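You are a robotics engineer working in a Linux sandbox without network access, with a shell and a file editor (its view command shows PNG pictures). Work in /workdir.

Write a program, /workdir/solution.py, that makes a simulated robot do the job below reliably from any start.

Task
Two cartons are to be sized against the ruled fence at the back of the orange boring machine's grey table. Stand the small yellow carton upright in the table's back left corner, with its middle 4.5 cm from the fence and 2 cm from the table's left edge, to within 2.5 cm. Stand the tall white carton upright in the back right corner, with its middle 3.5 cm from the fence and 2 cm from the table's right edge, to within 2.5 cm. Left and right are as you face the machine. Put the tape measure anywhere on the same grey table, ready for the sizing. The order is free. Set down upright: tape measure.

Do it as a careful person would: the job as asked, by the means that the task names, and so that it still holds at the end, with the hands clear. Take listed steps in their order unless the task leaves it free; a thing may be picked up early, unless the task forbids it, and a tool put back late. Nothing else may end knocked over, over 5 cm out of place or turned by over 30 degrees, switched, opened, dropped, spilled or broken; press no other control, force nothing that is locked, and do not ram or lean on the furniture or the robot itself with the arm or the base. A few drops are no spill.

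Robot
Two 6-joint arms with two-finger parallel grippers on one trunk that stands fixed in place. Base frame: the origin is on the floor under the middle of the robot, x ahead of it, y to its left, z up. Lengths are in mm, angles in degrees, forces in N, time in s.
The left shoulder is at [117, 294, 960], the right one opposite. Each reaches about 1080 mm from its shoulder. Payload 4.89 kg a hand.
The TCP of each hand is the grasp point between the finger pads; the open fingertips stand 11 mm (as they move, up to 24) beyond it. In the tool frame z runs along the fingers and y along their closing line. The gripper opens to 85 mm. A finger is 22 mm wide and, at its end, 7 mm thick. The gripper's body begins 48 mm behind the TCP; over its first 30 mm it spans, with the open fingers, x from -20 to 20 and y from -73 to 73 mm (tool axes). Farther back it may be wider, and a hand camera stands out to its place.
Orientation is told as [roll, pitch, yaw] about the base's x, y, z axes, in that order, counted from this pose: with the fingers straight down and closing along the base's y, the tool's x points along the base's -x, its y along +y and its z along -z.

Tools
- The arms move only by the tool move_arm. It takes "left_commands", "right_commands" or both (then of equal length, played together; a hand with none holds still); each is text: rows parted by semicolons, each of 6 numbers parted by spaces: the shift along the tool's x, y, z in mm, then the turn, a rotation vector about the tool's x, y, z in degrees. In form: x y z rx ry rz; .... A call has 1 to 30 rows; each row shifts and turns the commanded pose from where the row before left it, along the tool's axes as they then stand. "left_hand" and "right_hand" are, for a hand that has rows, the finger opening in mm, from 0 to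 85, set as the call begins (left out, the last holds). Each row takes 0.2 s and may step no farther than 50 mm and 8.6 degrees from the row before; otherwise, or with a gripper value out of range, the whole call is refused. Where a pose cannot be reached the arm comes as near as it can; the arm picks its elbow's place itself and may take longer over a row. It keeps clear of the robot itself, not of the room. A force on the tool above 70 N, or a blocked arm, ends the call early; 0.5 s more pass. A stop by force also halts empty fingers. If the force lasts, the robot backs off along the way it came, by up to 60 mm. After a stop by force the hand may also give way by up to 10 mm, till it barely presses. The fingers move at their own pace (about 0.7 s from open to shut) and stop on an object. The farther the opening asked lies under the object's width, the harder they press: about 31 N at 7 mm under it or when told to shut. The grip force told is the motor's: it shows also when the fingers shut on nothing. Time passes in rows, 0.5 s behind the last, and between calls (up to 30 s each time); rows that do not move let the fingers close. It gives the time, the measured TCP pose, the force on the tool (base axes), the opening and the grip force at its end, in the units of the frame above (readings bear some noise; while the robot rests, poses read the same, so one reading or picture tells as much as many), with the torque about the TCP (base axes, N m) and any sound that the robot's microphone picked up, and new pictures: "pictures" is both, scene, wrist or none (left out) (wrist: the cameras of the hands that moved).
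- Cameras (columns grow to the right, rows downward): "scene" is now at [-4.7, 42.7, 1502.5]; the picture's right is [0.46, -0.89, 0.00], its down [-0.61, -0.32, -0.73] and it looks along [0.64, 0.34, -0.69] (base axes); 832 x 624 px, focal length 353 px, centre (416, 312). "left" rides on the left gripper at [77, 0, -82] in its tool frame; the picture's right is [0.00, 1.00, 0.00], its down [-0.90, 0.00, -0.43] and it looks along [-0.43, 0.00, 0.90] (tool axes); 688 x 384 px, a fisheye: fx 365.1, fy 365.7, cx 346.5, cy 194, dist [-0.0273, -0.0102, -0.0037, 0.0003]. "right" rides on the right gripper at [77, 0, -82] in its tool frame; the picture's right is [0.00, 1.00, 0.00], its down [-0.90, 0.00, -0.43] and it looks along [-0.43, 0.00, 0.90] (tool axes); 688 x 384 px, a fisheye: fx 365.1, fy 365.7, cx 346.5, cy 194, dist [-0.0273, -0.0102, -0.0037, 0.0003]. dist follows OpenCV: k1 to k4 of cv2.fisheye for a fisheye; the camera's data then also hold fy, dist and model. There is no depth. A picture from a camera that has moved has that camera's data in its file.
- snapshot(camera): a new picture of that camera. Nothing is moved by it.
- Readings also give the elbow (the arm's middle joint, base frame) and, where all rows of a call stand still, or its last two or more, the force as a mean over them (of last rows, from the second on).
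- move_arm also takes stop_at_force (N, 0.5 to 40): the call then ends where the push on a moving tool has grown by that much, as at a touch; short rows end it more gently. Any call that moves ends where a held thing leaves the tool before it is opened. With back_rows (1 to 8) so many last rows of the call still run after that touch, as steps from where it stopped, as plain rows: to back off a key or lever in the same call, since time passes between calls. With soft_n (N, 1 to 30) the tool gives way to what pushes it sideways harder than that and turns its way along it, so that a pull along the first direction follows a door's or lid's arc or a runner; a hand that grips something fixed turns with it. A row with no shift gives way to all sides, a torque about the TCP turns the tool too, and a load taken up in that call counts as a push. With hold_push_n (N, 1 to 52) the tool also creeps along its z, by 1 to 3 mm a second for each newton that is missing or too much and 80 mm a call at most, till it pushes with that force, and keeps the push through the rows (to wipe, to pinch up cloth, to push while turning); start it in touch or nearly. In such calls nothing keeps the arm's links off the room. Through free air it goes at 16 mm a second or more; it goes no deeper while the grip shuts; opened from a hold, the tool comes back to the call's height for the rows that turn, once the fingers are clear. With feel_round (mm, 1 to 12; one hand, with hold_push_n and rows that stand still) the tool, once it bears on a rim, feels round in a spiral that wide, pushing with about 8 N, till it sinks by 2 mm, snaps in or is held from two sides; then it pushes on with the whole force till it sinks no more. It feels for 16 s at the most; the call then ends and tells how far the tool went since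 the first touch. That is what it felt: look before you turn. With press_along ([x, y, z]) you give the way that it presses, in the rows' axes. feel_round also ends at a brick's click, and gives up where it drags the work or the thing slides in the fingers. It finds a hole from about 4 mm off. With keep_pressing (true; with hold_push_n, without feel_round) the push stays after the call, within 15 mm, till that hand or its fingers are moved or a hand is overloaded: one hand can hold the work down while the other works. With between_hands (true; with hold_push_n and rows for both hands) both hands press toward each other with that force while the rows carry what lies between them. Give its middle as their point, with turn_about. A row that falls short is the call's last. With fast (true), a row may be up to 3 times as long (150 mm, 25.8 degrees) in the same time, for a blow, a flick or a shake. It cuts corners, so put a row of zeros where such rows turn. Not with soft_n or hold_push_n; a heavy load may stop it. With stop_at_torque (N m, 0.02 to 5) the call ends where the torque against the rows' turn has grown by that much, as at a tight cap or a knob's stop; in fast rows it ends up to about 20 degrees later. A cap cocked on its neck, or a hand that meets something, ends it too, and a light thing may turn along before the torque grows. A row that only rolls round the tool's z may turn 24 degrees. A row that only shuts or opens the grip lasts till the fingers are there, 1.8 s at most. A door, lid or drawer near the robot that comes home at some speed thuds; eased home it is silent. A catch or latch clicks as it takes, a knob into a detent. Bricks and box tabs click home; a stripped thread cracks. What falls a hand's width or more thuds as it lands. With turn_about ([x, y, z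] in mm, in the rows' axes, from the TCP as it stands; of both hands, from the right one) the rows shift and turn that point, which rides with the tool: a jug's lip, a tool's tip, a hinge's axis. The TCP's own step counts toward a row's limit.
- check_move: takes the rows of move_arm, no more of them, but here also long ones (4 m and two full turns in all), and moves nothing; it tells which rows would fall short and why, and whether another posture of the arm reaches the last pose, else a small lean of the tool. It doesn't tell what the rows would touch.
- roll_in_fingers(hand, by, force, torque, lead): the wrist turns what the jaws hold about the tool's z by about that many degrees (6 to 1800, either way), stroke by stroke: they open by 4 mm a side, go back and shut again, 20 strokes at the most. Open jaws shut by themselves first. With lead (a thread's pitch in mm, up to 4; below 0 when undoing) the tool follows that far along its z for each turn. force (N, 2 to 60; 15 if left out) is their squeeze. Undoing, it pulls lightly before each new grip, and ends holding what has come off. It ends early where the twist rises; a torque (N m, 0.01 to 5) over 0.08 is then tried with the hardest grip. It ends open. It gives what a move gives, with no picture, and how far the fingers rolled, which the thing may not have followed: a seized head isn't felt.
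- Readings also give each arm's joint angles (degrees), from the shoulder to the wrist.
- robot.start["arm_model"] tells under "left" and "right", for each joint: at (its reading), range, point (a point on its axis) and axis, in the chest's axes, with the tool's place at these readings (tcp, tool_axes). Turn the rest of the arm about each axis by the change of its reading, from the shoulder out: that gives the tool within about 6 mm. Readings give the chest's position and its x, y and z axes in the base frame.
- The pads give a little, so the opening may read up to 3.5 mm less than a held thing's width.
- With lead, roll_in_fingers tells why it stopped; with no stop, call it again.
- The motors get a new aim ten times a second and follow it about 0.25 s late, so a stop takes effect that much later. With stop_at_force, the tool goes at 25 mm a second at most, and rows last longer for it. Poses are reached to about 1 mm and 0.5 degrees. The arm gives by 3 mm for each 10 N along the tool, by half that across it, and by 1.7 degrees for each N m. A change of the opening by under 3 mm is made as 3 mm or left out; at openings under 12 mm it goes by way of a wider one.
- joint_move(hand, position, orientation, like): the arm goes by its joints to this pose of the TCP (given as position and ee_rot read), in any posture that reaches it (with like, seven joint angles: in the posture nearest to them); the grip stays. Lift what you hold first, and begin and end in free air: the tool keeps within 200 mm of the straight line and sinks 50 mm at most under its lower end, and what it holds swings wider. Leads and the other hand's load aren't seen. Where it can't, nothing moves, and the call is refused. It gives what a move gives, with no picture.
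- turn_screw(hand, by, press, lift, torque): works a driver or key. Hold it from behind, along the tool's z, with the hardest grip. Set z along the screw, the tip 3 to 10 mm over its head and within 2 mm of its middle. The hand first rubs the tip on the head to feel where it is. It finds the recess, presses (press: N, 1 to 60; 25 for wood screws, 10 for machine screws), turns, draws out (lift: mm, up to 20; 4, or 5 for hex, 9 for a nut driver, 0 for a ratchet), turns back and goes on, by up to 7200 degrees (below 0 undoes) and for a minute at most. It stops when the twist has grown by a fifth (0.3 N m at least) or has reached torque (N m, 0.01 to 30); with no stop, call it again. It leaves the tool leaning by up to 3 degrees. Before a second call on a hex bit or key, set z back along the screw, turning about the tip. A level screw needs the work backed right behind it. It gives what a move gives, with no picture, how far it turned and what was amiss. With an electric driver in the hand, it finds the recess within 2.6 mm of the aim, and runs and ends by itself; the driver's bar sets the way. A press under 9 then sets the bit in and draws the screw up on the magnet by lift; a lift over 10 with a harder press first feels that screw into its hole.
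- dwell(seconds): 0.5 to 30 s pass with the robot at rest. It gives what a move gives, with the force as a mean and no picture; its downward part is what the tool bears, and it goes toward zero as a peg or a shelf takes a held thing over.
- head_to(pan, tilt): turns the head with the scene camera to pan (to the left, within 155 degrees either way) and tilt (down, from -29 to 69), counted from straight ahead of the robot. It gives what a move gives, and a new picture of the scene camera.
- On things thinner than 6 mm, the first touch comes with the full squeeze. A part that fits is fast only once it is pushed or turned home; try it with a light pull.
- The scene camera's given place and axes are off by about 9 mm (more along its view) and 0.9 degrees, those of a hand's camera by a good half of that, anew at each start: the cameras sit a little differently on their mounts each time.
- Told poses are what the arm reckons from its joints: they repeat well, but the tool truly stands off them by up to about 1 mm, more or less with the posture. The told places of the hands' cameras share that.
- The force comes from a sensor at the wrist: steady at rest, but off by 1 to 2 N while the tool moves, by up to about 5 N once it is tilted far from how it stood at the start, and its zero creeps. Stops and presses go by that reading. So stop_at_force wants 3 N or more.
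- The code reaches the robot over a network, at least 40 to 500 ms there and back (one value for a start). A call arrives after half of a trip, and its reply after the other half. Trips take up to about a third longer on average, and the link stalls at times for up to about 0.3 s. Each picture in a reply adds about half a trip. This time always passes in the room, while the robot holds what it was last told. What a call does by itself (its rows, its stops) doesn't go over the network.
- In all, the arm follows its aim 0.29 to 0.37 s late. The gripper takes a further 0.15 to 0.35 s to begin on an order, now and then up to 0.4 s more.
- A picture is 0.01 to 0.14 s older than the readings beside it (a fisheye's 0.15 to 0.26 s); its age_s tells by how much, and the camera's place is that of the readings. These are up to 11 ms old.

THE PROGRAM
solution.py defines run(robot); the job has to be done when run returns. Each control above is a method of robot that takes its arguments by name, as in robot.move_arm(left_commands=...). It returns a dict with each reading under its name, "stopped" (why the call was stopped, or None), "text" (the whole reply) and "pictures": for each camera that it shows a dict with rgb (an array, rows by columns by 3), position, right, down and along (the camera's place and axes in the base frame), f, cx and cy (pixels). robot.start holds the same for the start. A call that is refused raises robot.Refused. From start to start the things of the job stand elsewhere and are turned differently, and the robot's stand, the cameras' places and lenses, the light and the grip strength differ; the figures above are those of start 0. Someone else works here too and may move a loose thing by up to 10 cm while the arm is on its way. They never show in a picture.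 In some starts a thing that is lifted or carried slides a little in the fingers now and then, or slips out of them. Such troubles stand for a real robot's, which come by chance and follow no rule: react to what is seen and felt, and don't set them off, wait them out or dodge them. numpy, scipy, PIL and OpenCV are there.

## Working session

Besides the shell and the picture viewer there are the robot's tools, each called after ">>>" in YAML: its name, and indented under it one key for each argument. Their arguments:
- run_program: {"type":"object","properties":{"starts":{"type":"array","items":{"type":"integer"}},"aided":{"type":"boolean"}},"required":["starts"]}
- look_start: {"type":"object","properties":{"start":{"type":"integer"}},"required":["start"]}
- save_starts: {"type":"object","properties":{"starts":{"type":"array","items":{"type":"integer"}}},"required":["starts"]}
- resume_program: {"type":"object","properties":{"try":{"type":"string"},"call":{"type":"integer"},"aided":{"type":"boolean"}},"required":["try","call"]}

Start 0 reads:
time_s: 0.0
left_position: [465.7, 455.8, 1124.9]
left_ee_rot: [0.0, 0.0, 0.0]
left_wrist_force: [0.0, 0.0, 0.0]
left_torque: [0.0, 0.0, 0.0]
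left_opening: 85.2
left_finger_force: 0.0
left_joint angles: [-24.3, -14.7, 0.0, 105.3, 90.6, 90.0, -24.3]
left_elbow: [-35.1, 368.9, 1371.0]
right_position: [388.5, -1.1, 1192.6]
right_ee_rot: [0.0, -0.1, 0.0]
right_wrist_force: [0.0, 0.0, 0.0]
right_torque: [0.0, 0.0, 0.0]
right_opening: 85.2
right_finger_force: 0.1
right_joint angles: [37.4, 3.6, 0.0, 79.1, 82.7, 90.1, 37.3]
right_elbow: [76.8, -397.8, 1383.9]
chest position: [-0.2, -0.0, 959.9]
chest axes: [[1.0, -0.0004, 0.0], [0.0004, 1.0, 0.0], [0.0, 0.0, 1.0]]
head pan, tilt: [27.7, 43.4]
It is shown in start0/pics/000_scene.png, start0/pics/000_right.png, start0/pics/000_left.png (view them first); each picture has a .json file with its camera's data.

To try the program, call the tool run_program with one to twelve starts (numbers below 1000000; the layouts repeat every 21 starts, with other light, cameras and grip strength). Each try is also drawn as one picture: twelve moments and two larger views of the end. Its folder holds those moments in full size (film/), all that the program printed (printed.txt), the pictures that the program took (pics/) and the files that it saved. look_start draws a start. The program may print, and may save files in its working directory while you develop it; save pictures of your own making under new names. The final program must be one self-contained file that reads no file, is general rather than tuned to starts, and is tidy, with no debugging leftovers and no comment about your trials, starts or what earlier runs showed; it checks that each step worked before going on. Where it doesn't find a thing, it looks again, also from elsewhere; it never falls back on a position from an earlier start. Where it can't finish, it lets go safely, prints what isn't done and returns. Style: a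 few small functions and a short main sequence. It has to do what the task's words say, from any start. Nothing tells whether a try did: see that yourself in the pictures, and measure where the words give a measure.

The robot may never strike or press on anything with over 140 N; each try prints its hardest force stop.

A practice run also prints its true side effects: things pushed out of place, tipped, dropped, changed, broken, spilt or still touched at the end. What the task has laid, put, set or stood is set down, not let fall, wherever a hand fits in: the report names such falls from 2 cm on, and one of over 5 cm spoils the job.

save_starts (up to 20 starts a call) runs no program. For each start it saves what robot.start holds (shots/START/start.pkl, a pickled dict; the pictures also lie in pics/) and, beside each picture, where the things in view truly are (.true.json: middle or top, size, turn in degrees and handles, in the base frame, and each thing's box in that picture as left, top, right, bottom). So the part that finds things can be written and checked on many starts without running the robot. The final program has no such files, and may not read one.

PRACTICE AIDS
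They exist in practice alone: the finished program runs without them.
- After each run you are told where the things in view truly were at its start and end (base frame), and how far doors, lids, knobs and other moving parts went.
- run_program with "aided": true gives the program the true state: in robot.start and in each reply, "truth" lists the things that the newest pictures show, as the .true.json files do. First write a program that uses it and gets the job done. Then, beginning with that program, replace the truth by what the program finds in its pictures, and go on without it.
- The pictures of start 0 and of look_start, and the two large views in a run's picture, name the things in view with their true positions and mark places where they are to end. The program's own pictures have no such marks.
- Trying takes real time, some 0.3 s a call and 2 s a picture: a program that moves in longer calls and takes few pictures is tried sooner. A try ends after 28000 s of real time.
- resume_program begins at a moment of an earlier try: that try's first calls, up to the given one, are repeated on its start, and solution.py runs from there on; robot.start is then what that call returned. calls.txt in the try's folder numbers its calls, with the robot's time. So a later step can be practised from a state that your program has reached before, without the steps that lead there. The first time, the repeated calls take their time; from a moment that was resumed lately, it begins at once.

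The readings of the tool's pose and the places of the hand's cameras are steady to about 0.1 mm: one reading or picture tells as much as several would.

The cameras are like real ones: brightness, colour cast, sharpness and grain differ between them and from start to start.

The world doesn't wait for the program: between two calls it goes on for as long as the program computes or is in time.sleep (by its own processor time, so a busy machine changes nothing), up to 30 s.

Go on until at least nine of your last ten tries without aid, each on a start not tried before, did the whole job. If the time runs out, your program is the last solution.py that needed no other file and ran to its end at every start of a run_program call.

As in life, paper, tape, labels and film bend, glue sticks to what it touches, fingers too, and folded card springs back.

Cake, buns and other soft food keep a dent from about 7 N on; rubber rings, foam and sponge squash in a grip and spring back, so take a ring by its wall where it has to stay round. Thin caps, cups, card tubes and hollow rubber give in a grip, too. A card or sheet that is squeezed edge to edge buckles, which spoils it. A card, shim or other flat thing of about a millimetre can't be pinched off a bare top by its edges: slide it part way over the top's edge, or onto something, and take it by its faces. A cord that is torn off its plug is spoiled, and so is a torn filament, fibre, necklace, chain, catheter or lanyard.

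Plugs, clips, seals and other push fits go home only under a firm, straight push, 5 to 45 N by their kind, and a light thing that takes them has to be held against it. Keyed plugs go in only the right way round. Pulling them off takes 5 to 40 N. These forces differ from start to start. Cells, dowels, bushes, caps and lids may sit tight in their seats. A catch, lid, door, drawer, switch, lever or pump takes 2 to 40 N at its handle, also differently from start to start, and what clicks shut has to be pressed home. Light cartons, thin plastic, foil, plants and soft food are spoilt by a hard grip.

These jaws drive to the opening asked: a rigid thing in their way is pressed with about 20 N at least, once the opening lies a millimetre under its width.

```bash
cd /workdir; ls -laR . | head -50; cat start0/pics/*.json; nproc; free -g; python3 -V; pip list 2>/dev/null | head -50
```

```text
.:
total 16
drwxr-xr-x  4 agent agent 4096 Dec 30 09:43 .
drwxr-xr-x 22 root  root  4096 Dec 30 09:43 ..
drwxr-xr-x  2 agent agent 4096 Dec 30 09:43 pics
drwxr-xr-x  3 agent agent 4096 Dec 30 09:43 start0

./pics:
total 8
drwxr-xr-x 2 agent agent 4096 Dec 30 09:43 .
drwxr-xr-x 4 agent agent 4096 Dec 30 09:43 ..

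./start0:
total 12
drwxr-xr-x 3 agent agent 4096 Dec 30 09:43 .
drwxr-xr-x 4 agent agent 4096 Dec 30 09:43 ..
drwxr-xr-x 2 agent agent 4096 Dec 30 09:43 pics

./start0/pics:
total 1376
drwxr-xr-x 2 agent agent   4096 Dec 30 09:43 .
drwxr-xr-x 3 agent agent   4096 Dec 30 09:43 ..
-rw-r--r-- 1 agent agent    271 Jan  1  1970 000_left.json
-rw-r--r-- 1 agent agent 328954 Jan  1  1970 000_left.png
-rw-r--r-- 1 agent agent    268 Jan  1  1970 000_right.json
-rw-r--r-- 1 agent agent 308217 Jan  1  1970 000_right.png
-rw-r--r-- 1 agent agent    192 Jan  1  1970 000_scene.json
-rw-r--r-- 1 agent agent 743633 Jan  1  1970 000_scene.png
{"position": [389.4, 456.5, 1206.6], "right": [0.0018, 1.0, 0.0003], "down": [0.9032, -0.0018, 0.4293], "along": [0.4293, -0.0005, -0.9032], "f": 365.1, "cx": 346.5, "cy": 194.0, "fy": 365.7, "dist": [-0.0273, -0.0102, -0.0037, 0.0003], "model": "fisheye", "age_s": 0.21}{"position": [310.9, -1.9, 1274.5], "right": [0.0004, 1.0, 0.0], "down": [0.9024, -0.0003, 0.4308], "along": [0.4308, -0.0002, -0.9024], "f": 365.1, "cx": 346.5, "cy": 194.0, "fy": 365.7, "dist": [-0.0273, -0.0102, -0.0037, 0.0003], "model": "fisheye", "age_s": 0.191}{"position": [-4.7, 42.7, 1502.5], "right": [0.4646, -0.8855, 0.0], "down": [-0.609, -0.3195, -0.726], "along": [0.6429, 0.3373, -0.6877], "f": 352.6, "cx": 416.0, "cy": 312.0, "age_s": 0.034}2
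               total        used        free      shared  buff/cache   available
Mem:               3           0           3           0           0           3
Swap:              0           0           0
Python 3.13.15
```

View /workdir/start0/pics/000_scene.png

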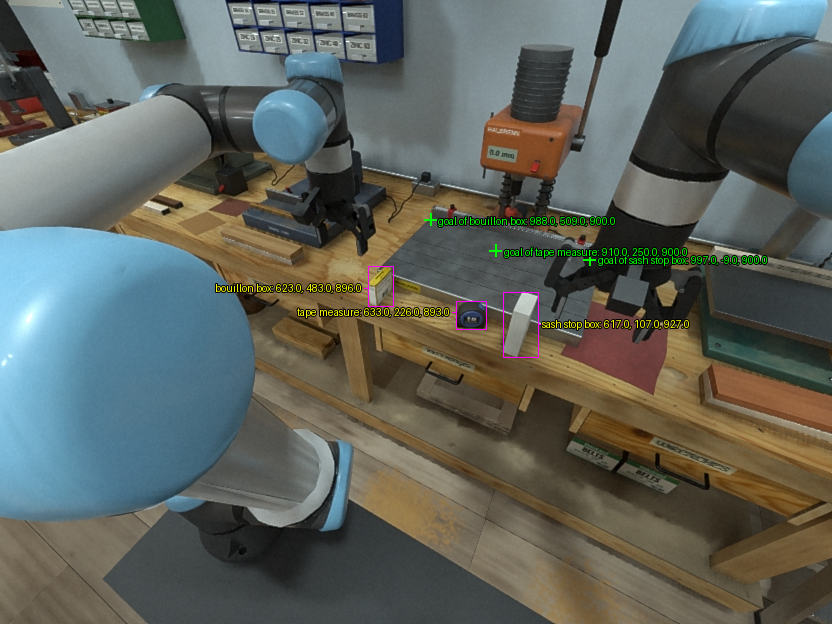

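View /workdir/start0/pics/000_right.png

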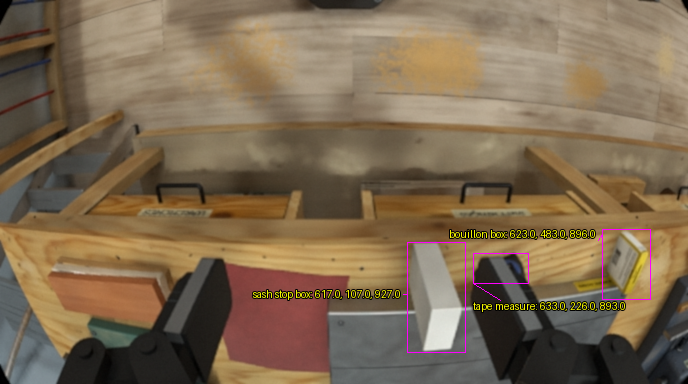

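View /workdir/start0/pics/000_left.png

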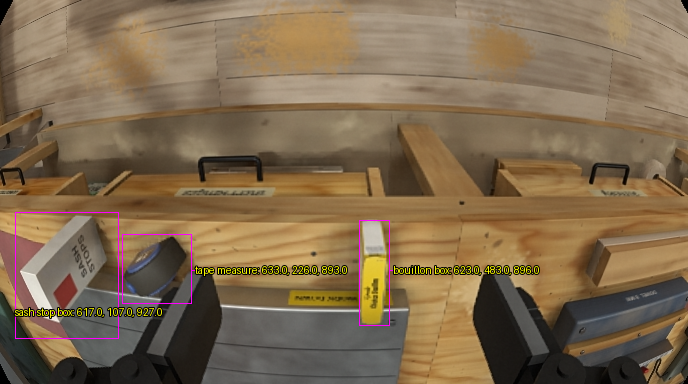

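>>> save_starts:
  starts: [0,1,2,3,4,5,6,7,8,9,10,11,12,13,14,15,16,17,18,19]

```text
shots/0: start.pkl, pics/000_scene.true.json, pics/000_right.true.json, pics/000_left.true.json
shots/1: start.pkl, pics/000_scene.true.json, pics/000_right.true.json, pics/000_left.true.json
shots/2: start.pkl, pics/000_scene.true.json, pics/000_right.true.json, pics/000_left.true.json
shots/3: start.pkl, pics/000_scene.true.json, pics/000_right.true.json, pics/000_left.true.json
shots/4: start.pkl, pics/000_scene.true.json, pics/000_right.true.json, pics/000_left.true.json
shots/5: start.pkl, pics/000_scene.true.json, pics/000_right.true.json, pics/000_left.true.json
shots/6: start.pkl, pics/000_scene.true.json, pics/000_right.true.json, pics/000_left.true.json
shots/7: start.pkl, pics/000_scene.true.json, pics/000_right.true.json, pics/000_left.true.json
shots/8: start.pkl, pics/000_scene.true.json, pics/000_right.true.json, pics/000_left.true.json
shots/9: start.pkl, pics/000_scene.true.json, pics/000_right.true.json, pics/000_left.true.json
shots/10: start.pkl, pics/000_scene.true.json, pics/000_right.true.json, pics/000_left.true.json
shots/11: start.pkl, pics/000_scene.true.json, pics/000_right.true.json, pics/000_left.true.json
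shots/12: start.pkl, pics/000_scene.true.json, pics/000_right.true.json, pics/000_left.true.json
shots/13: start.pkl, pics/000_scene.true.json, pics/000_right.true.json, pics/000_left.true.json
shots/14: start.pkl, pics/000_scene.true.json, pics/000_right.true.json, pics/000_left.true.json
shots/15: start.pkl, pics/000_scene.true.json, pics/000_right.true.json, pics/000_left.true.json
shots/16: start.pkl, pics/000_scene.true.json, pics/000_right.true.json, pics/000_left.true.json
shots/17: start.pkl, pics/000_scene.true.json, pics/000_right.true.json, pics/000_left.true.json
shots/18: start.pkl, pics/000_scene.true.json, pics/000_right.true.json, pics/000_left.true.json
shots/19: start.pkl, pics/000_scene.true.json, pics/000_right.true.json, pics/000_left.true.json
```

>>> look_start:
  start: 1

```text
time_s: 0.0
left_position: [465.4, 312.4, 1226.3]
left_ee_rot: [0.0, 0.0, 0.0]
left_wrist_force: [0.0, 0.0, 0.0]
left_torque: [0.0, 0.0, 0.0]
left_opening: 85.2
left_finger_force: 0.1
left_joint angles: [-3.8, -11.3, 0.0, 87.8, 76.4, 90.0, -3.8]
left_elbow: [-23.1, 408.0, 1377.0]
right_position: [473.2, -30.5, 1153.0]
right_ee_rot: [0.0, 0.0, -0.1]
right_wrist_force: [0.0, 0.0, 0.0]
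right_torque: [0.0, 0.0, 0.0]
right_opening: 85.2
right_finger_force: 0.1
right_joint angles: [29.7, 8.2, 0.0, 79.7, 87.9, 90.0, 29.7]
right_elbow: [108.9, -384.1, 1380.9]
chest position: [0.0, 0.0, 960.0]
chest axes: [[1.0, -0.0004, 0.0], [0.0004, 1.0, 0.0], [0.0, 0.0, 1.0]]
head pan, tilt: [3.7, 46.1]
pictures: runs/002_start1/pics/000_scene.png, runs/002_start1/pics/000_right.png, runs/002_start1/pics/000_left.png
```

```bash
cd /workdir; ls . shots shots/0 shots/0/pics runs runs/*; cat shots/0/pics/000_scene.true.json; echo; python3 -c "
import pickle
d=pickle.load(open('shots/0/start.pkl','rb'))
for k,v in d.items():
    if k=='pictures':
        for c,p in v.items(): print(c,{a:(b if a!='rgb' else b.shape) for a,b in p.items()})
    else: print(k,repr(v))
"
```

```text
.:
pics
runs
shots
start0

runs:
002_start1

runs/002_start1:
pics

shots:
0
1
10
11
12
13
14
15
16
17
18
19
2
3
4
5
6
7
8
9

shots/0:
pics
start.pkl

shots/0/pics:
000_left.json
000_left.png
000_left.true.json
000_right.json
000_right.png
000_right.true.json
000_scene.json
000_scene.png
000_scene.true.json
{"time_s": 0.0, "things": [{"name": "bouillon box", "centre": [623.0, 483.0, 896.0], "size": [88.0, 24.0, 72.0], "yaw": 180.0, "tilt": 0, "foot_top_z": [860.0, 932.0], "box": [368, 266, 393, 306]}, {"name": "hinge borer table", "top": [910.0, 250.0, 900.0], "size": [520.0, 236.0], "yaw": -90.0}, {"name": "sash stop box", "centre": [617.0, 107.0, 927.0], "size": [70.0, 35.0, 135.0], "yaw": 180.0, "tilt": 0, "foot_top_z": [860.0, 995.0], "box": [503, 292, 538, 357]}, {"name": "tape measure", "centre": [633.0, 226.0, 893.0], "size": [72.0, 32.0, 67.0], "yaw": -64.0, "tilt": 1, "foot_top_z": [860.0, 927.0], "box": [456, 301, 486, 329]}]}
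stopped None
text 'time_s: 0.0\nleft_position: [465.7, 455.8, 1124.9]\nleft_ee_rot: [0.0, 0.0, 0.0]\nleft_wrist_force: [0.0, 0.0, 0.0]\nleft_torque: [0.0, 0.0, 0.0]\nleft_opening: 85.2\nleft_finger_force: 0.0\nleft_joint angles: [-24.3, -14.7, 0.0, 105.3, 90.6, 90.0, -24.3]\nleft_elbow: [-35.1, 368.9, 1371.0]\nright_position: [388.5, -1.1, 1192.6]\nright_ee_rot: [0.0, -0.1, 0.0]\nright_wrist_force: [0.0, 0.0, 0.0]\nright_torque: [0.0, 0.0, 0.0]\nright_opening: 85.2\nright_finger_force: 0.1\nright_joint angles: [37.4, 3.6, 0.0, 79.1, 82.7, 90.1, 37.3]\nright_elbow: [76.8, -397.8, 1383.9]\nchest position: [-0.2, -0.0, 959.9]\nchest axes: [[1.0, -0.0004, 0.0], [0.0004, 1.0, 0.0], [0.0, 0.0, 1.0]]\nhead pan, tilt: [27.7, 43.4]'
time_s 0.0
left_position [465.7, 455.8, 1124.9]
left_ee_rot [0.0, 0.0, 0.0]
left_wrist_force [0.0, 0.0, 0.0]
left_torque [0.0, 0.0, 0.0]
left_opening 85.2
left_finger_force 0.0
left_joint angles [-24.3, -14.7, 0.0, 105.3, 90.6, 90.0, -24.3]
left_elbow [-35.1, 368.9, 1371.0]
right_position [388.5, -1.1, 1192.6]
right_ee_rot [0.0, -0.1, 0.0]
right_wrist_force [0.0, 0.0, 0.0]
right_torque [0.0, 0.0, 0.0]
right_opening 85.2
right_finger_force 0.1
right_joint angles [37.4, 3.6, 0.0, 79.1, 82.7, 90.1, 37.3]
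right_elbow [76.8, -397.8, 1383.9]
chest position [-0.2, -0.0, 959.9]
chest axes [[1.0, -0.0004, 0.0], [0.0004, 1.0, 0.0], [0.0, 0.0, 1.0]]
head pan, tilt [27.7, 43.4]
scene {'position': array([  -4.7,   42.7, 1502.5]), 'right': array([ 0.4646, -0.8855,  0.    ]), 'down': array([-0.609 , -0.3195, -0.726 ]), 'along': array([ 0.6429,  0.3373, -0.6877]), 'f': 352.6, 'cx': 416.0, 'cy': 312.0, 'age_s': 0.034, 'rgb': (624, 832, 3)}
right {'position': array([ 310.9,   -1.9, 1274.5]), 'right': array([4.e-04, 1.e+00, 0.e+00]), 'down': array([ 9.024e-01, -3.000e-04,  4.308e-01]), 'along': array([ 4.308e-01, -2.000e-04, -9.024e-01]), 'f': 365.1, 'cx': 346.5, 'cy': 194.0, 'fy': 365.7, 'dist': array([-0.0273, -0.0102, -0.0037,  0.0003]), 'model': 'fisheye', 'age_s': 0.191, 'rgb': (384, 688, 3)}
left {'position': array([ 389.4,  456.5, 1206.6]), 'right': array([1.8e-03, 1.0e+00, 3.0e-04]), 'down': array([ 0.9032, -0.0018,  0.4293]), 'along': array([ 4.293e-01, -5.000e-04, -9.032e-01]), 'f': 365.1, 'cx': 346.5, 'cy': 194.0, 'fy': 365.7, 'dist': array([-0.0273, -0.0102, -0.0037,  0.0003]), 'model': 'fisheye', 'age_s': 0.21, 'rgb': (384, 688, 3)}
arm_model {'left': {'at': [-24.31, -14.65, 0.0, 105.27, 90.6, 90.01, -24.32], 'range': [[-170.0, 170.0], [-95.0, 112.0], [0.0, 0.0], [2.0, 164.0], [-66.0, 273.0], [-170.0, 170.0], [-175.0, 175.0]], 'point': [[60.0, 420.0, 0.0], [116.8, 294.2, 0.0], [116.8, 294.2, 0.0], [-35.1, 369.4, 411.2], [322.1, 530.7, 406.9], [374.4, 415.0, 406.9], [465.5, 456.2, 306.9]], 'axis': [[0.0, 0.0, -1.0], [-0.4116, 0.9113, 0.0], [0.0, 0.0, 0.0], [-0.4116, 0.9113, 0.0], [0.4116, -0.9113, 0.0], [0.9113, 0.4116, -0.0004], [0.0005, 0.0, 1.0]], 'slides': [False, False, False, False, False, False, False], 'tcp': [465.5, 456.2, 164.8], 'tool_axes': [[-1.0, 0.0002, 0.0005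], [0.0002, 1.0, 0.0], [-0.0005, 0.0, -1.0]]}, 'right': {'at': [37.38, 3.56, 0.0, 79.06, 82.67, 90.05, 37.32], 'range': [[-170.0, 170.0], [-95.0, 112.0], [0.0, 0.0], [2.0, 164.0], [-66.0, 273.0], [-170.0, 170.0], [-175.0, 175.0]], 'point': [[60.0, -420.0, 0.0], [-23.8, -310.3, 0.0], [-23.8, -310.3, 0.0], [76.7, -398.4, 424.2], [385.6, -162.4, 474.5], [308.5, -61.4, 474.5], [388.1, -0.8, 374.6]], 'axis': [[0.0, 0.0, 1.0], [-0.6072, 0.7946, 0.0], [0.0, 0.0, 0.0], [-0.6072, 0.7946, 0.0], [0.6072, -0.7946, 0.0], [-0.7946, -0.6072, -0.0007], [0.0011, -0.0003, -1.0]], 'slides': [False, False, False, False, False, False, False], 'tcp': [388.3, -0.8, 232.5], 'tool_axes': [[-1.0, -0.0011, -0.0011], [-0.0011, 1.0, -0.0003], [0.0011, -0.0003, -1.0]]}}
```

View /workdir/runs/002_start1/pics/000_scene.png

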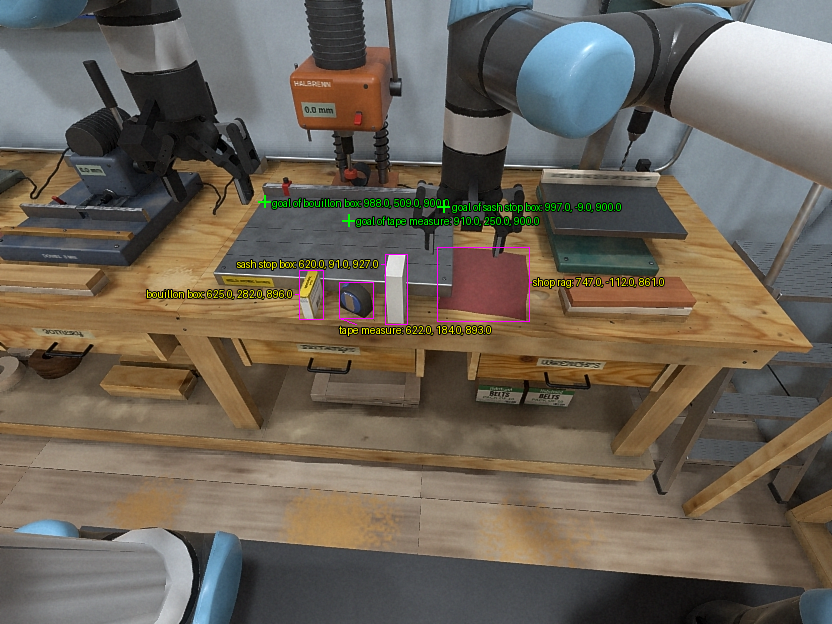

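```bash
cd /workdir; python3 -c "
import pickle,json
for s in range(20):
    d=pickle.load(open(f'shots/{s}/start.pkl','rb'))
    th={}
    for c in ['scene','left','right']:
        for t in json.load(open(f'shots/{s}/pics/000_{c}.true.json'))['things']: th[t['name']]=t
    print(s,d['left_position'],d['right_position'],d['head pan, tilt'],d['chest position'],d['pictures']['scene']['f'],d['pictures']['left']['f'], d['left_ee_rot'], d['right_ee_rot'])
    for n,t in sorted(th.items()): print('    ',n,t.get('centre',t.get('top')),t['size'],t['yaw'],t.get('tilt'))
"
python3 -c "
from PIL import Image
for k in range(5):
    im=Image.new('RGB',(1664,1248))
    for i in range(4):
        im.paste(Image.open(f'shots/{k*4+i}/pics/000_scene.png'),((i%2)*832,(i//2)*624))
    im.save(f'/tmp/m{k}.png')
"; python3 -c "import cv2,scipy,numpy;print(cv2.__version__,scipy.__version__,numpy.__version__)"; python3 -c "import sklearn"; python3 -c "import torch"; python3 -c "import matplotlib"; which gcc g++
```

```text
0 [465.7, 455.8, 1124.9] [388.5, -1.1, 1192.6] [27.7, 43.4] [-0.2, -0.0, 959.9] 352.6 365.1 [0.0, 0.0, 0.0] [0.0, -0.1, 0.0]
     bouillon box [623.0, 483.0, 896.0] [88.0, 24.0, 72.0] 180.0 0
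     hinge borer table [910.0, 250.0, 900.0] [520.0, 236.0] -90.0 None
     sash stop box [617.0, 107.0, 927.0] [70.0, 35.0, 135.0] 180.0 0
     tape measure [633.0, 226.0, 893.0] [72.0, 32.0, 67.0] -64.0 1
1 [465.4, 312.4, 1226.3] [473.2, -30.5, 1153.0] [3.7, 46.1] [0.0, 0.0, 960.0] 393.2 365.1 [0.0, 0.0, 0.0] [0.0, 0.0, -0.1]
     bouillon box [625.0, 282.0, 896.0] [88.0, 24.0, 72.0] 180.0 0
     hinge borer table [910.0, 250.0, 900.0] [520.0, 236.0] -90.0 None
     sash stop box [620.0, 91.0, 927.0] [70.0, 35.0, 135.0] 180.0 0
4.12.0 1.16.1 2.3.5Traceback (most recent call last):
  File "<string>", line 9, in <module>
    for n,t in sorted(th.items()): print('    ',n,t.get('centre',t.get('top')),t['size'],t['yaw'],t.get('tilt'))
                                                                               ~^^^^^^^^
KeyError: 'size'
Traceback (most recent call last):
  File "<string>", line 1, in <module>
    import sklearn
ModuleNotFoundError: No module named 'sklearn'
Traceback (most recent call last):
  File "<string>", line 1, in <module>
    import torch
ModuleNotFoundError: No module named 'torch'
Traceback (most recent call last):
  File "<string>", line 1, in <module>
    import matplotlib
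ModuleNotFoundError: No module named 'matplotlib'
which: no gcc in (/usr/local/sbin:/usr/local/bin:/usr/sbin:/usr/bin:/sbin:/bin)
which: no g++ in (/usr/local/sbin:/usr/local/bin:/usr/sbin:/usr/bin:/sbin:/bin)
```

View /tmp/m0.png

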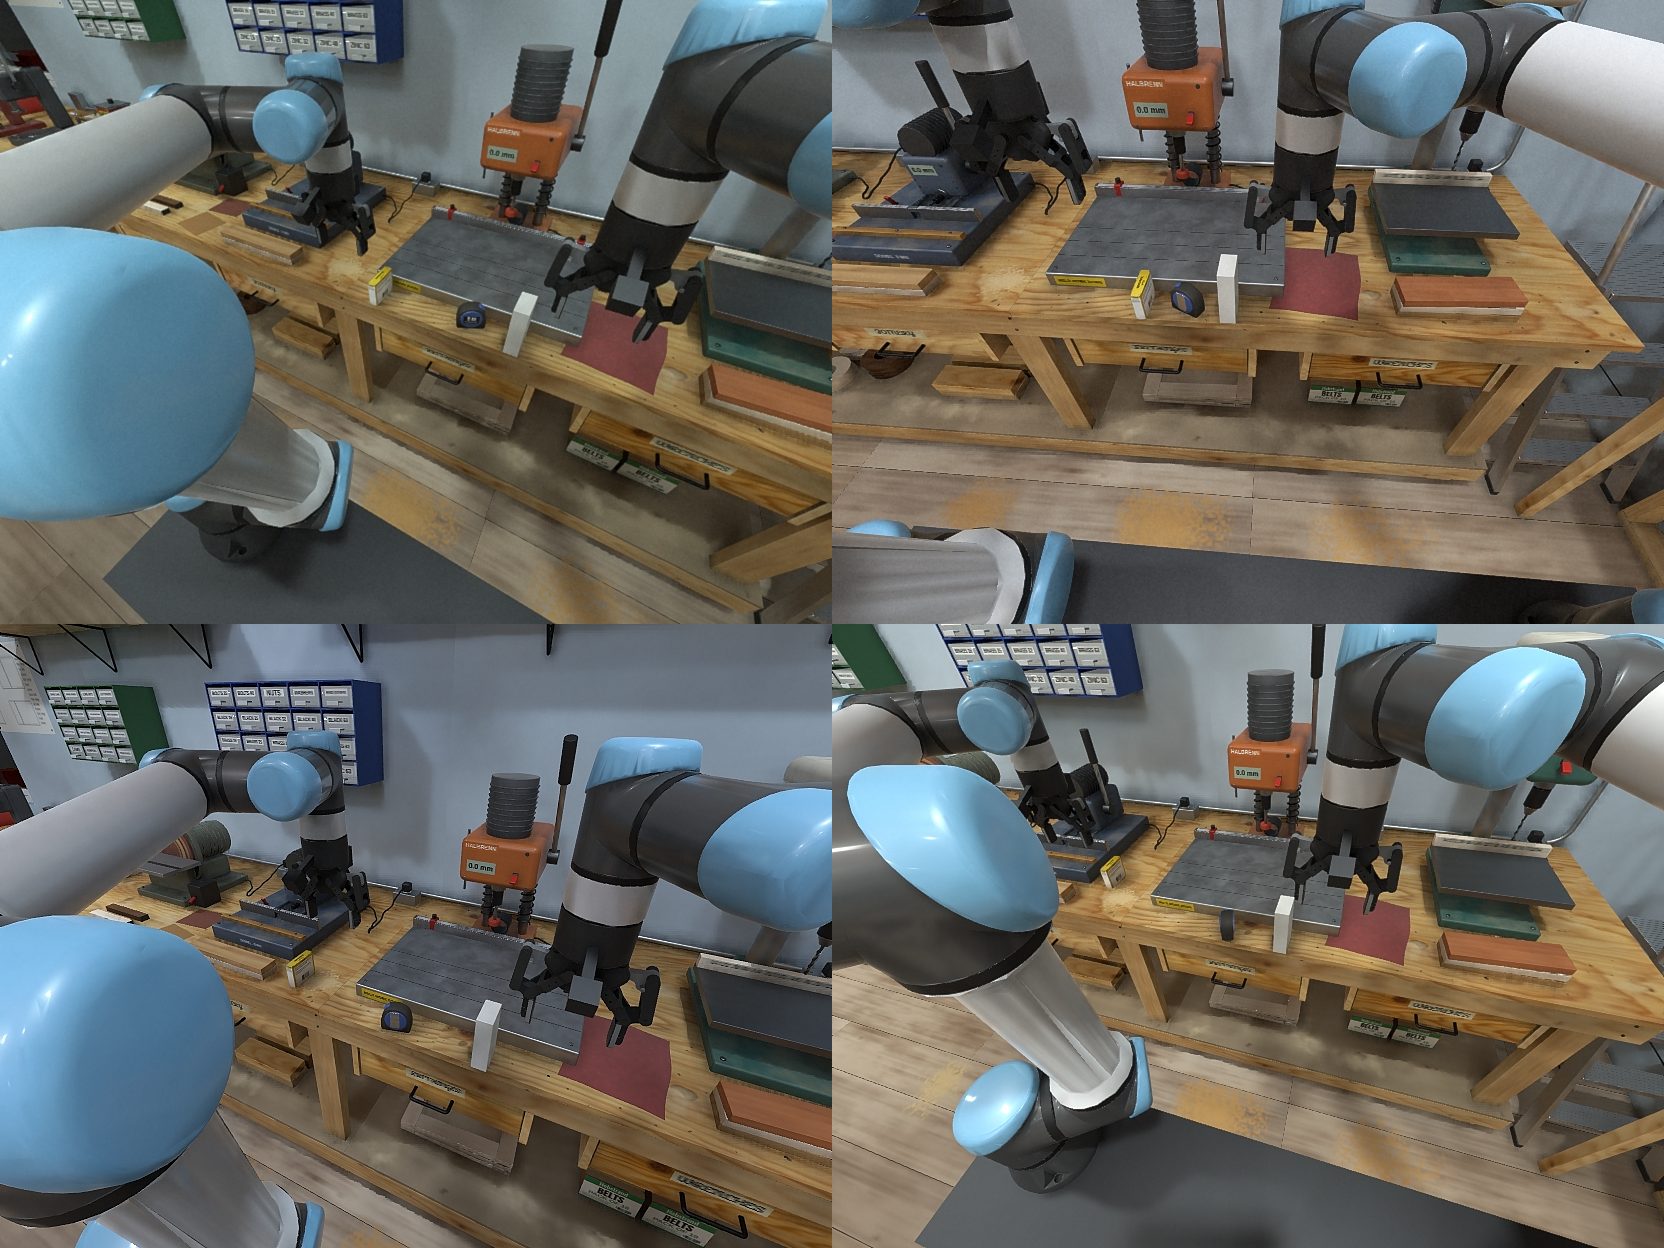

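```bash
cd /workdir; python3 -c "
import pickle,json
for s in range(20):
    d=pickle.load(open(f'shots/{s}/start.pkl','rb'))
    th={}
    for c in ['scene','left','right']:
        for t in json.load(open(f'shots/{s}/pics/000_{c}.true.json'))['things']: th[t['name']]=t
    print(s,d['left_position'],d['right_position'],d['head pan, tilt'],d['chest position'],d['pictures']['scene']['f'],d['pictures']['left']['f'], d['left_ee_rot'], d['right_ee_rot'])
    for n,t in sorted(th.items()): print('    ',n,t.get('centre',t.get('top')),t.get('size'),t.get('yaw'),t.get('tilt'))
"
```

```text
0 [465.7, 455.8, 1124.9] [388.5, -1.1, 1192.6] [27.7, 43.4] [-0.2, -0.0, 959.9] 352.6 365.1 [0.0, 0.0, 0.0] [0.0, -0.1, 0.0]
     bouillon box [623.0, 483.0, 896.0] [88.0, 24.0, 72.0] 180.0 0
     hinge borer table [910.0, 250.0, 900.0] [520.0, 236.0] -90.0 None
     sash stop box [617.0, 107.0, 927.0] [70.0, 35.0, 135.0] 180.0 0
     tape measure [633.0, 226.0, 893.0] [72.0, 32.0, 67.0] -64.0 1
1 [465.4, 312.4, 1226.3] [473.2, -30.5, 1153.0] [3.7, 46.1] [0.0, 0.0, 960.0] 393.2 365.1 [0.0, 0.0, 0.0] [0.0, 0.0, -0.1]
     bouillon box [625.0, 282.0, 896.0] [88.0, 24.0, 72.0] 180.0 0
     hinge borer table [910.0, 250.0, 900.0] [520.0, 236.0] -90.0 None
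     sash stop box [620.0, 91.0, 927.0] [70.0, 35.0, 135.0] 180.0 0
     shop rag [747.0, -112.0, 861.0] None None None
     tape measure [622.0, 184.0, 893.0] [72.0, 32.0, 67.0] 63.0 1
2 [504.4, 443.5, 1196.3] [387.0, 22.5, 1205.4] [24.9, 30.5] [-0.0, -0.2, 960.2] 385.0 365.1 [0.0, 0.0, -0.1] [0.0, 0.0, 0.0]
     bouillon box [671.0, 705.0, 896.0] [88.0, 24.0, 72.0] 180.0 0
     hinge borer table [910.0, 250.0, 900.0] [520.0, 236.0] -90.0 None
     sash stop box [612.0, 159.0, 927.0] [70.0, 35.0, 135.0] 180.0 0
     tape measure [617.0, 375.0, 893.0] [72.0, 32.0, 67.0] 103.0 1
3 [523.2, 576.5, 1156.6] [388.3, 7.9, 1203.1] [15.6, 44.3] [-0.1, 0.0, 960.1] 334.5 365.1 [0.0, 0.0, -0.1] [0.0, 0.0, 0.0]
     bouillon box [763.0, 707.0, 896.0] [88.0, 24.0, 72.0] 180.0 0
     hinge borer table [910.0, 250.0, 900.0] [520.0, 236.0] -90.0 None
     sash stop box [615.0, 113.0, 927.0] [70.0, 35.0, 135.0] 180.0 0
     tape measure [621.0, 267.0, 893.0] [72.0, 32.0, 67.0] 17.0 1
4 [508.9, 517.8, 1164.8] [387.5, -2.4, 1197.6] [19.5, 42.3] [-0.2, -0.1, 960.1] 323.5 365.1 [0.0, 0.0, 0.0] [0.0, 0.0, 0.0]
     bouillon box [837.0, 614.0, 896.0] [88.0, 24.0, 72.0] 180.0 0
     hinge borer table [910.0, 250.0, 900.0] [520.0, 236.0] -90.0 None
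     sash stop box [639.0, 257.0, 927.0] [70.0, 35.0, 135.0] 180.0 0
     tape measure [626.0, 391.0, 893.0] [72.0, 32.0, 67.0] 96.0 1
5 [395.3, 477.1, 1139.9] [387.7, 14.7, 1197.8] [25.8, 42.8] [-0.0, -0.1, 959.9] 330.0 365.1 [0.0, 0.0, 0.0] [0.0, 0.0, 0.0]
     bouillon box [668.0, 640.0, 896.0] [88.0, 24.0, 72.0] 180.0 0
     hinge borer table [910.0, 300.0, 900.0] [520.0, 236.0] -90.0 None
     sash stop box [637.0, 486.0, 927.0] [70.0, 35.0, 135.0] 180.0 0
     tape measure [635.0, 321.0, 893.0] [72.0, 32.0, 67.0] -141.0 1
6 [475.1, 397.1, 1143.6] [385.5, -44.5, 1198.7] [21.9, 43.5] [0.2, 0.2, 960.1] 406.9 365.1 [0.0, 0.1, -0.1] [0.1, 0.0, 0.0]
     bouillon box [653.0, 642.0, 896.0] [88.0, 24.0, 72.0] 180.0 0
     hinge borer table [910.0, 250.0, 900.0] [520.0, 236.0] -90.0 None
     sash stop box [640.0, 157.0, 927.0] [70.0, 35.0, 135.0] 180.0 0
     tape measure [612.0, 238.0, 893.0] [72.0, 32.0, 67.0] -123.0 1
7 [537.2, 418.7, 1143.1] [471.1, -58.9, 1125.6] [19.9, 40.4] [0.0, -0.0, 959.8] 337.4 365.1 [0.0, 0.0, 0.1] [0.0, -0.2, 0.1]
     bouillon box [694.0, 605.0, 896.0] [88.0, 24.0, 72.0] -180.0 0
     hinge borer power switch [909.0, 200.0, 1167.0] None None None
     hinge borer table [910.0, 250.0, 900.0] [520.0, 236.0] -90.0 None
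     sash stop box [613.0, 86.0, 927.0] [70.0, 35.0, 135.0] -180.0 0
     shop rag [747.0, -112.0, 861.0] None None None
     tape measure [614.0, 324.0, 893.0] [72.0, 32.0, 67.0] -93.0 1
8 [489.6, 500.4, 1194.5] [473.9, 20.5, 1125.3] [24.3, 36.8] [-0.1, 0.0, 960.0] 348.5 365.1 [0.0, 0.0, 0.0] [0.0, 0.0, -0.1]
     bouillon box [672.0, 436.0, 896.0] [88.0, 24.0, 72.0] 180.0 0
     hinge borer table [960.0, 300.0, 900.0] [520.0, 236.0] -90.0 None
     sash stop box [671.0, 190.0, 927.0] [70.0, 35.0, 135.0] 180.0 0
     shop rag [797.0, -62.0, 861.0] None None None
     tape measure [680.0, 305.0, 893.0] [72.0, 32.0, 67.0] -88.0 1
9 [563.7, 484.6, 1155.6] [386.3, -39.4, 1189.4] [15.8, 32.0] [-0.1, 0.2, 960.1] 432.2 365.1 [0.0, 0.0, -0.1] [0.1, -0.1, 0.0]
     bouillon box [620.0, 253.0, 896.0] [88.0, 24.0, 72.0] 180.0 0
     hinge borer power switch [909.0, 200.0, 1167.0] None None None
     hinge borer table [910.0, 250.0, 900.0] [520.0, 236.0] -90.0 None
     sash stop box [610.0, 34.0, 927.0] [70.0, 35.0, 135.0] 180.0 0
     tape measure [630.0, 165.0, 893.0] [72.0, 32.0, 67.0] -49.0 1
10 [515.7, 512.0, 1157.0] [385.0, -46.3, 1213.1] [23.3, 32.7] [0.0, -0.1, 960.0] 354.9 365.1 [0.0, -0.1, 0.0] [0.0, 0.0, 0.0]
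     bouillon box [732.0, 596.0, 896.0] [88.0, 24.0, 72.0] -180.0 0
     hinge borer table [910.0, 250.0, 900.0] [520.0, 236.0] -90.0 None
     sash stop box [624.0, 87.0, 927.0] [70.0, 35.0, 135.0] -180.0 0
     tape measure [624.0, 422.0, 893.0] [72.0, 32.0, 67.0] -21.0 1
11 [413.1, 378.8, 1211.1] [473.1, -34.9, 1132.7] [25.7, 44.1] [0.0, 0.2, 960.2] 387.3 365.1 [0.0, -0.1, 0.0] [0.0, 0.0, 0.0]
     bouillon box [705.0, 647.0, 896.0] [88.0, 24.0, 72.0] 180.0 0
     hinge borer table [910.0, 250.0, 900.0] [520.0, 236.0] -90.0 None
     sash stop box [634.0, 136.0, 927.0] [70.0, 35.0, 135.0] 180.0 0
     shop rag [747.0, -112.0, 861.0] None None None
     tape measure [617.0, 315.0, 893.0] [72.0, 32.0, 67.0] -88.0 1
12 [429.0, 441.1, 1211.3] [473.7, -23.6, 1136.7] [16.9, 37.4] [0.1, -0.1, 960.1] 423.1 365.1 [0.0, 0.0, -0.1] [-0.1, -0.1, 0.0]
     bouillon box [684.0, 665.0, 896.0] [88.0, 24.0, 72.0] 180.0 0
     hinge borer table [910.0, 250.0, 900.0] [520.0, 236.0] -90.0 None
     sash stop box [639.0, 260.0, 927.0] [70.0, 35.0, 135.0] 180.0 0
     shop rag [747.0, -112.0, 861.0] None None None
     tape measure [645.0, 565.0, 893.0] [72.0, 32.0, 67.0] 55.0 1
13 [465.1, 397.6, 1201.4] [387.7, -10.6, 1210.6] [10.4, 34.1] [-0.1, 0.2, 960.0] 323.9 365.1 [-0.1, 0.1, 0.0] [0.0, 0.0, 0.0]
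     bouillon box [750.0, 543.0, 896.0] [88.0, 24.0, 72.0] 180.0 0
     hinge borer table [910.0, 250.0, 900.0] [520.0, 236.0] -90.0 None
     sash stop box [622.0, 100.0, 927.0] [70.0, 35.0, 135.0] 180.0 0
     tape measure [649.0, 528.0, 893.0] [72.0, 32.0, 67.0] 52.0 1
14 [522.9, 547.2, 1207.4] [473.7, -19.8, 1157.0] [11.6, 40.6] [-0.1, 0.1, 960.2] 426.1 365.1 [-0.1, 0.0, -0.2] [0.0, 0.1, -0.1]
     bouillon box [749.0, 691.0, 896.0] [88.0, 24.0, 72.0] 180.0 0
     hinge borer table [910.0, 300.0, 900.0] [520.0, 236.0] -90.0 None
     sash stop box [626.0, 314.0, 927.0] [70.0, 35.0, 135.0] 180.0 0
     shop rag [747.0, -62.0, 861.0] None None None
     tape measure [637.0, 446.0, 893.0] [72.0, 32.0, 67.0] 137.0 1
15 [443.0, 481.7, 1162.5] [387.6, 16.7, 1206.3] [12.8, 29.5] [0.1, 0.2, 960.1] 405.7 365.1 [-0.1, 0.0, 0.0] [0.0, 0.0, 0.0]
     bouillon box [762.0, 712.0, 896.0] [88.0, 24.0, 72.0] 180.0 0
     hinge borer table [910.0, 250.0, 900.0] [520.0, 236.0] -90.0 None
     sash stop box [610.0, 237.0, 927.0] [70.0, 35.0, 135.0] 180.0 0
     tape measure [753.0, 570.0, 893.0] [72.0, 32.0, 67.0] 77.0 0
16 [477.4, 485.0, 1190.3] [474.1, -8.0, 1127.8] [22.7, 48.0] [-0.1, 0.0, 960.0] 335.8 365.1 [0.0, 0.1, 0.0] [0.0, 0.0, 0.1]
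     bouillon box [808.0, 662.0, 896.0] [88.0, 24.0, 72.0] -180.0 0
     hinge borer table [910.0, 250.0, 900.0] [520.0, 236.0] -90.0 None
     sash stop box [634.0, 107.0, 927.0] [70.0, 35.0, 135.0] -180.0 0
     shop rag [747.0, -112.0, 861.0] None None None
     tape measure [627.0, 410.0, 893.0] [72.0, 32.0, 67.0] 22.0 1
17 [520.3, 547.3, 1188.1] [473.1, -37.9, 1130.7] [27.3, 37.9] [-0.1, -0.0, 960.1] 361.5 365.1 [0.0, -0.1, -0.1] [0.0, 0.0, 0.0]
     bouillon box [807.0, 711.0, 896.0] [88.0, 24.0, 72.0] 180.0 0
     hinge borer table [910.0, 250.0, 900.0] [520.0, 236.0] -90.0 None
     sash stop box [640.0, 230.0, 927.0] [70.0, 35.0, 135.0] 180.0 0
     shop rag [747.0, -112.0, 861.0] None None None
     tape measure [726.0, 561.0, 893.0] [72.0, 32.0, 67.0] -6.0 1
18 [462.0, 476.2, 1132.1] [474.0, -3.6, 1146.3] [31.8, 42.1] [0.2, -0.1, 959.9] 334.7 365.1 [0.1, 0.0, 0.0] [0.2, -0.1, 0.0]
     bouillon box [631.0, 643.0, 896.0] [88.0, 24.0, 72.0] 180.0 0
     hinge borer table [910.0, 300.0, 900.0] [520.0, 236.0] -90.0 None
     sash stop box [628.0, 113.0, 927.0] [70.0, 35.0, 135.0] 180.0 0
     shop rag [747.0, -62.0, 861.0] None None None
     tape measure [638.0, 247.0, 893.0] [72.0, 32.0, 67.0] -178.0 1
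19 [456.5, 486.9, 1150.7] [387.6, 19.8, 1189.0] [17.3, 38.5] [-0.2, 0.1, 960.0] 421.2 365.1 [0.0, -0.1, -0.1] [0.0, 0.0, 0.0]
     bouillon box [709.0, 630.0, 896.0] [88.0, 24.0, 72.0] 180.0 0
     hinge borer table [910.0, 300.0, 900.0] [520.0, 236.0] -90.0 None
     sash stop box [615.0, 238.0, 927.0] [70.0, 35.0, 135.0] 180.0 0
     tape measure [613.0, 142.0, 893.0] [72.0, 32.0, 67.0] 124.0 1
```

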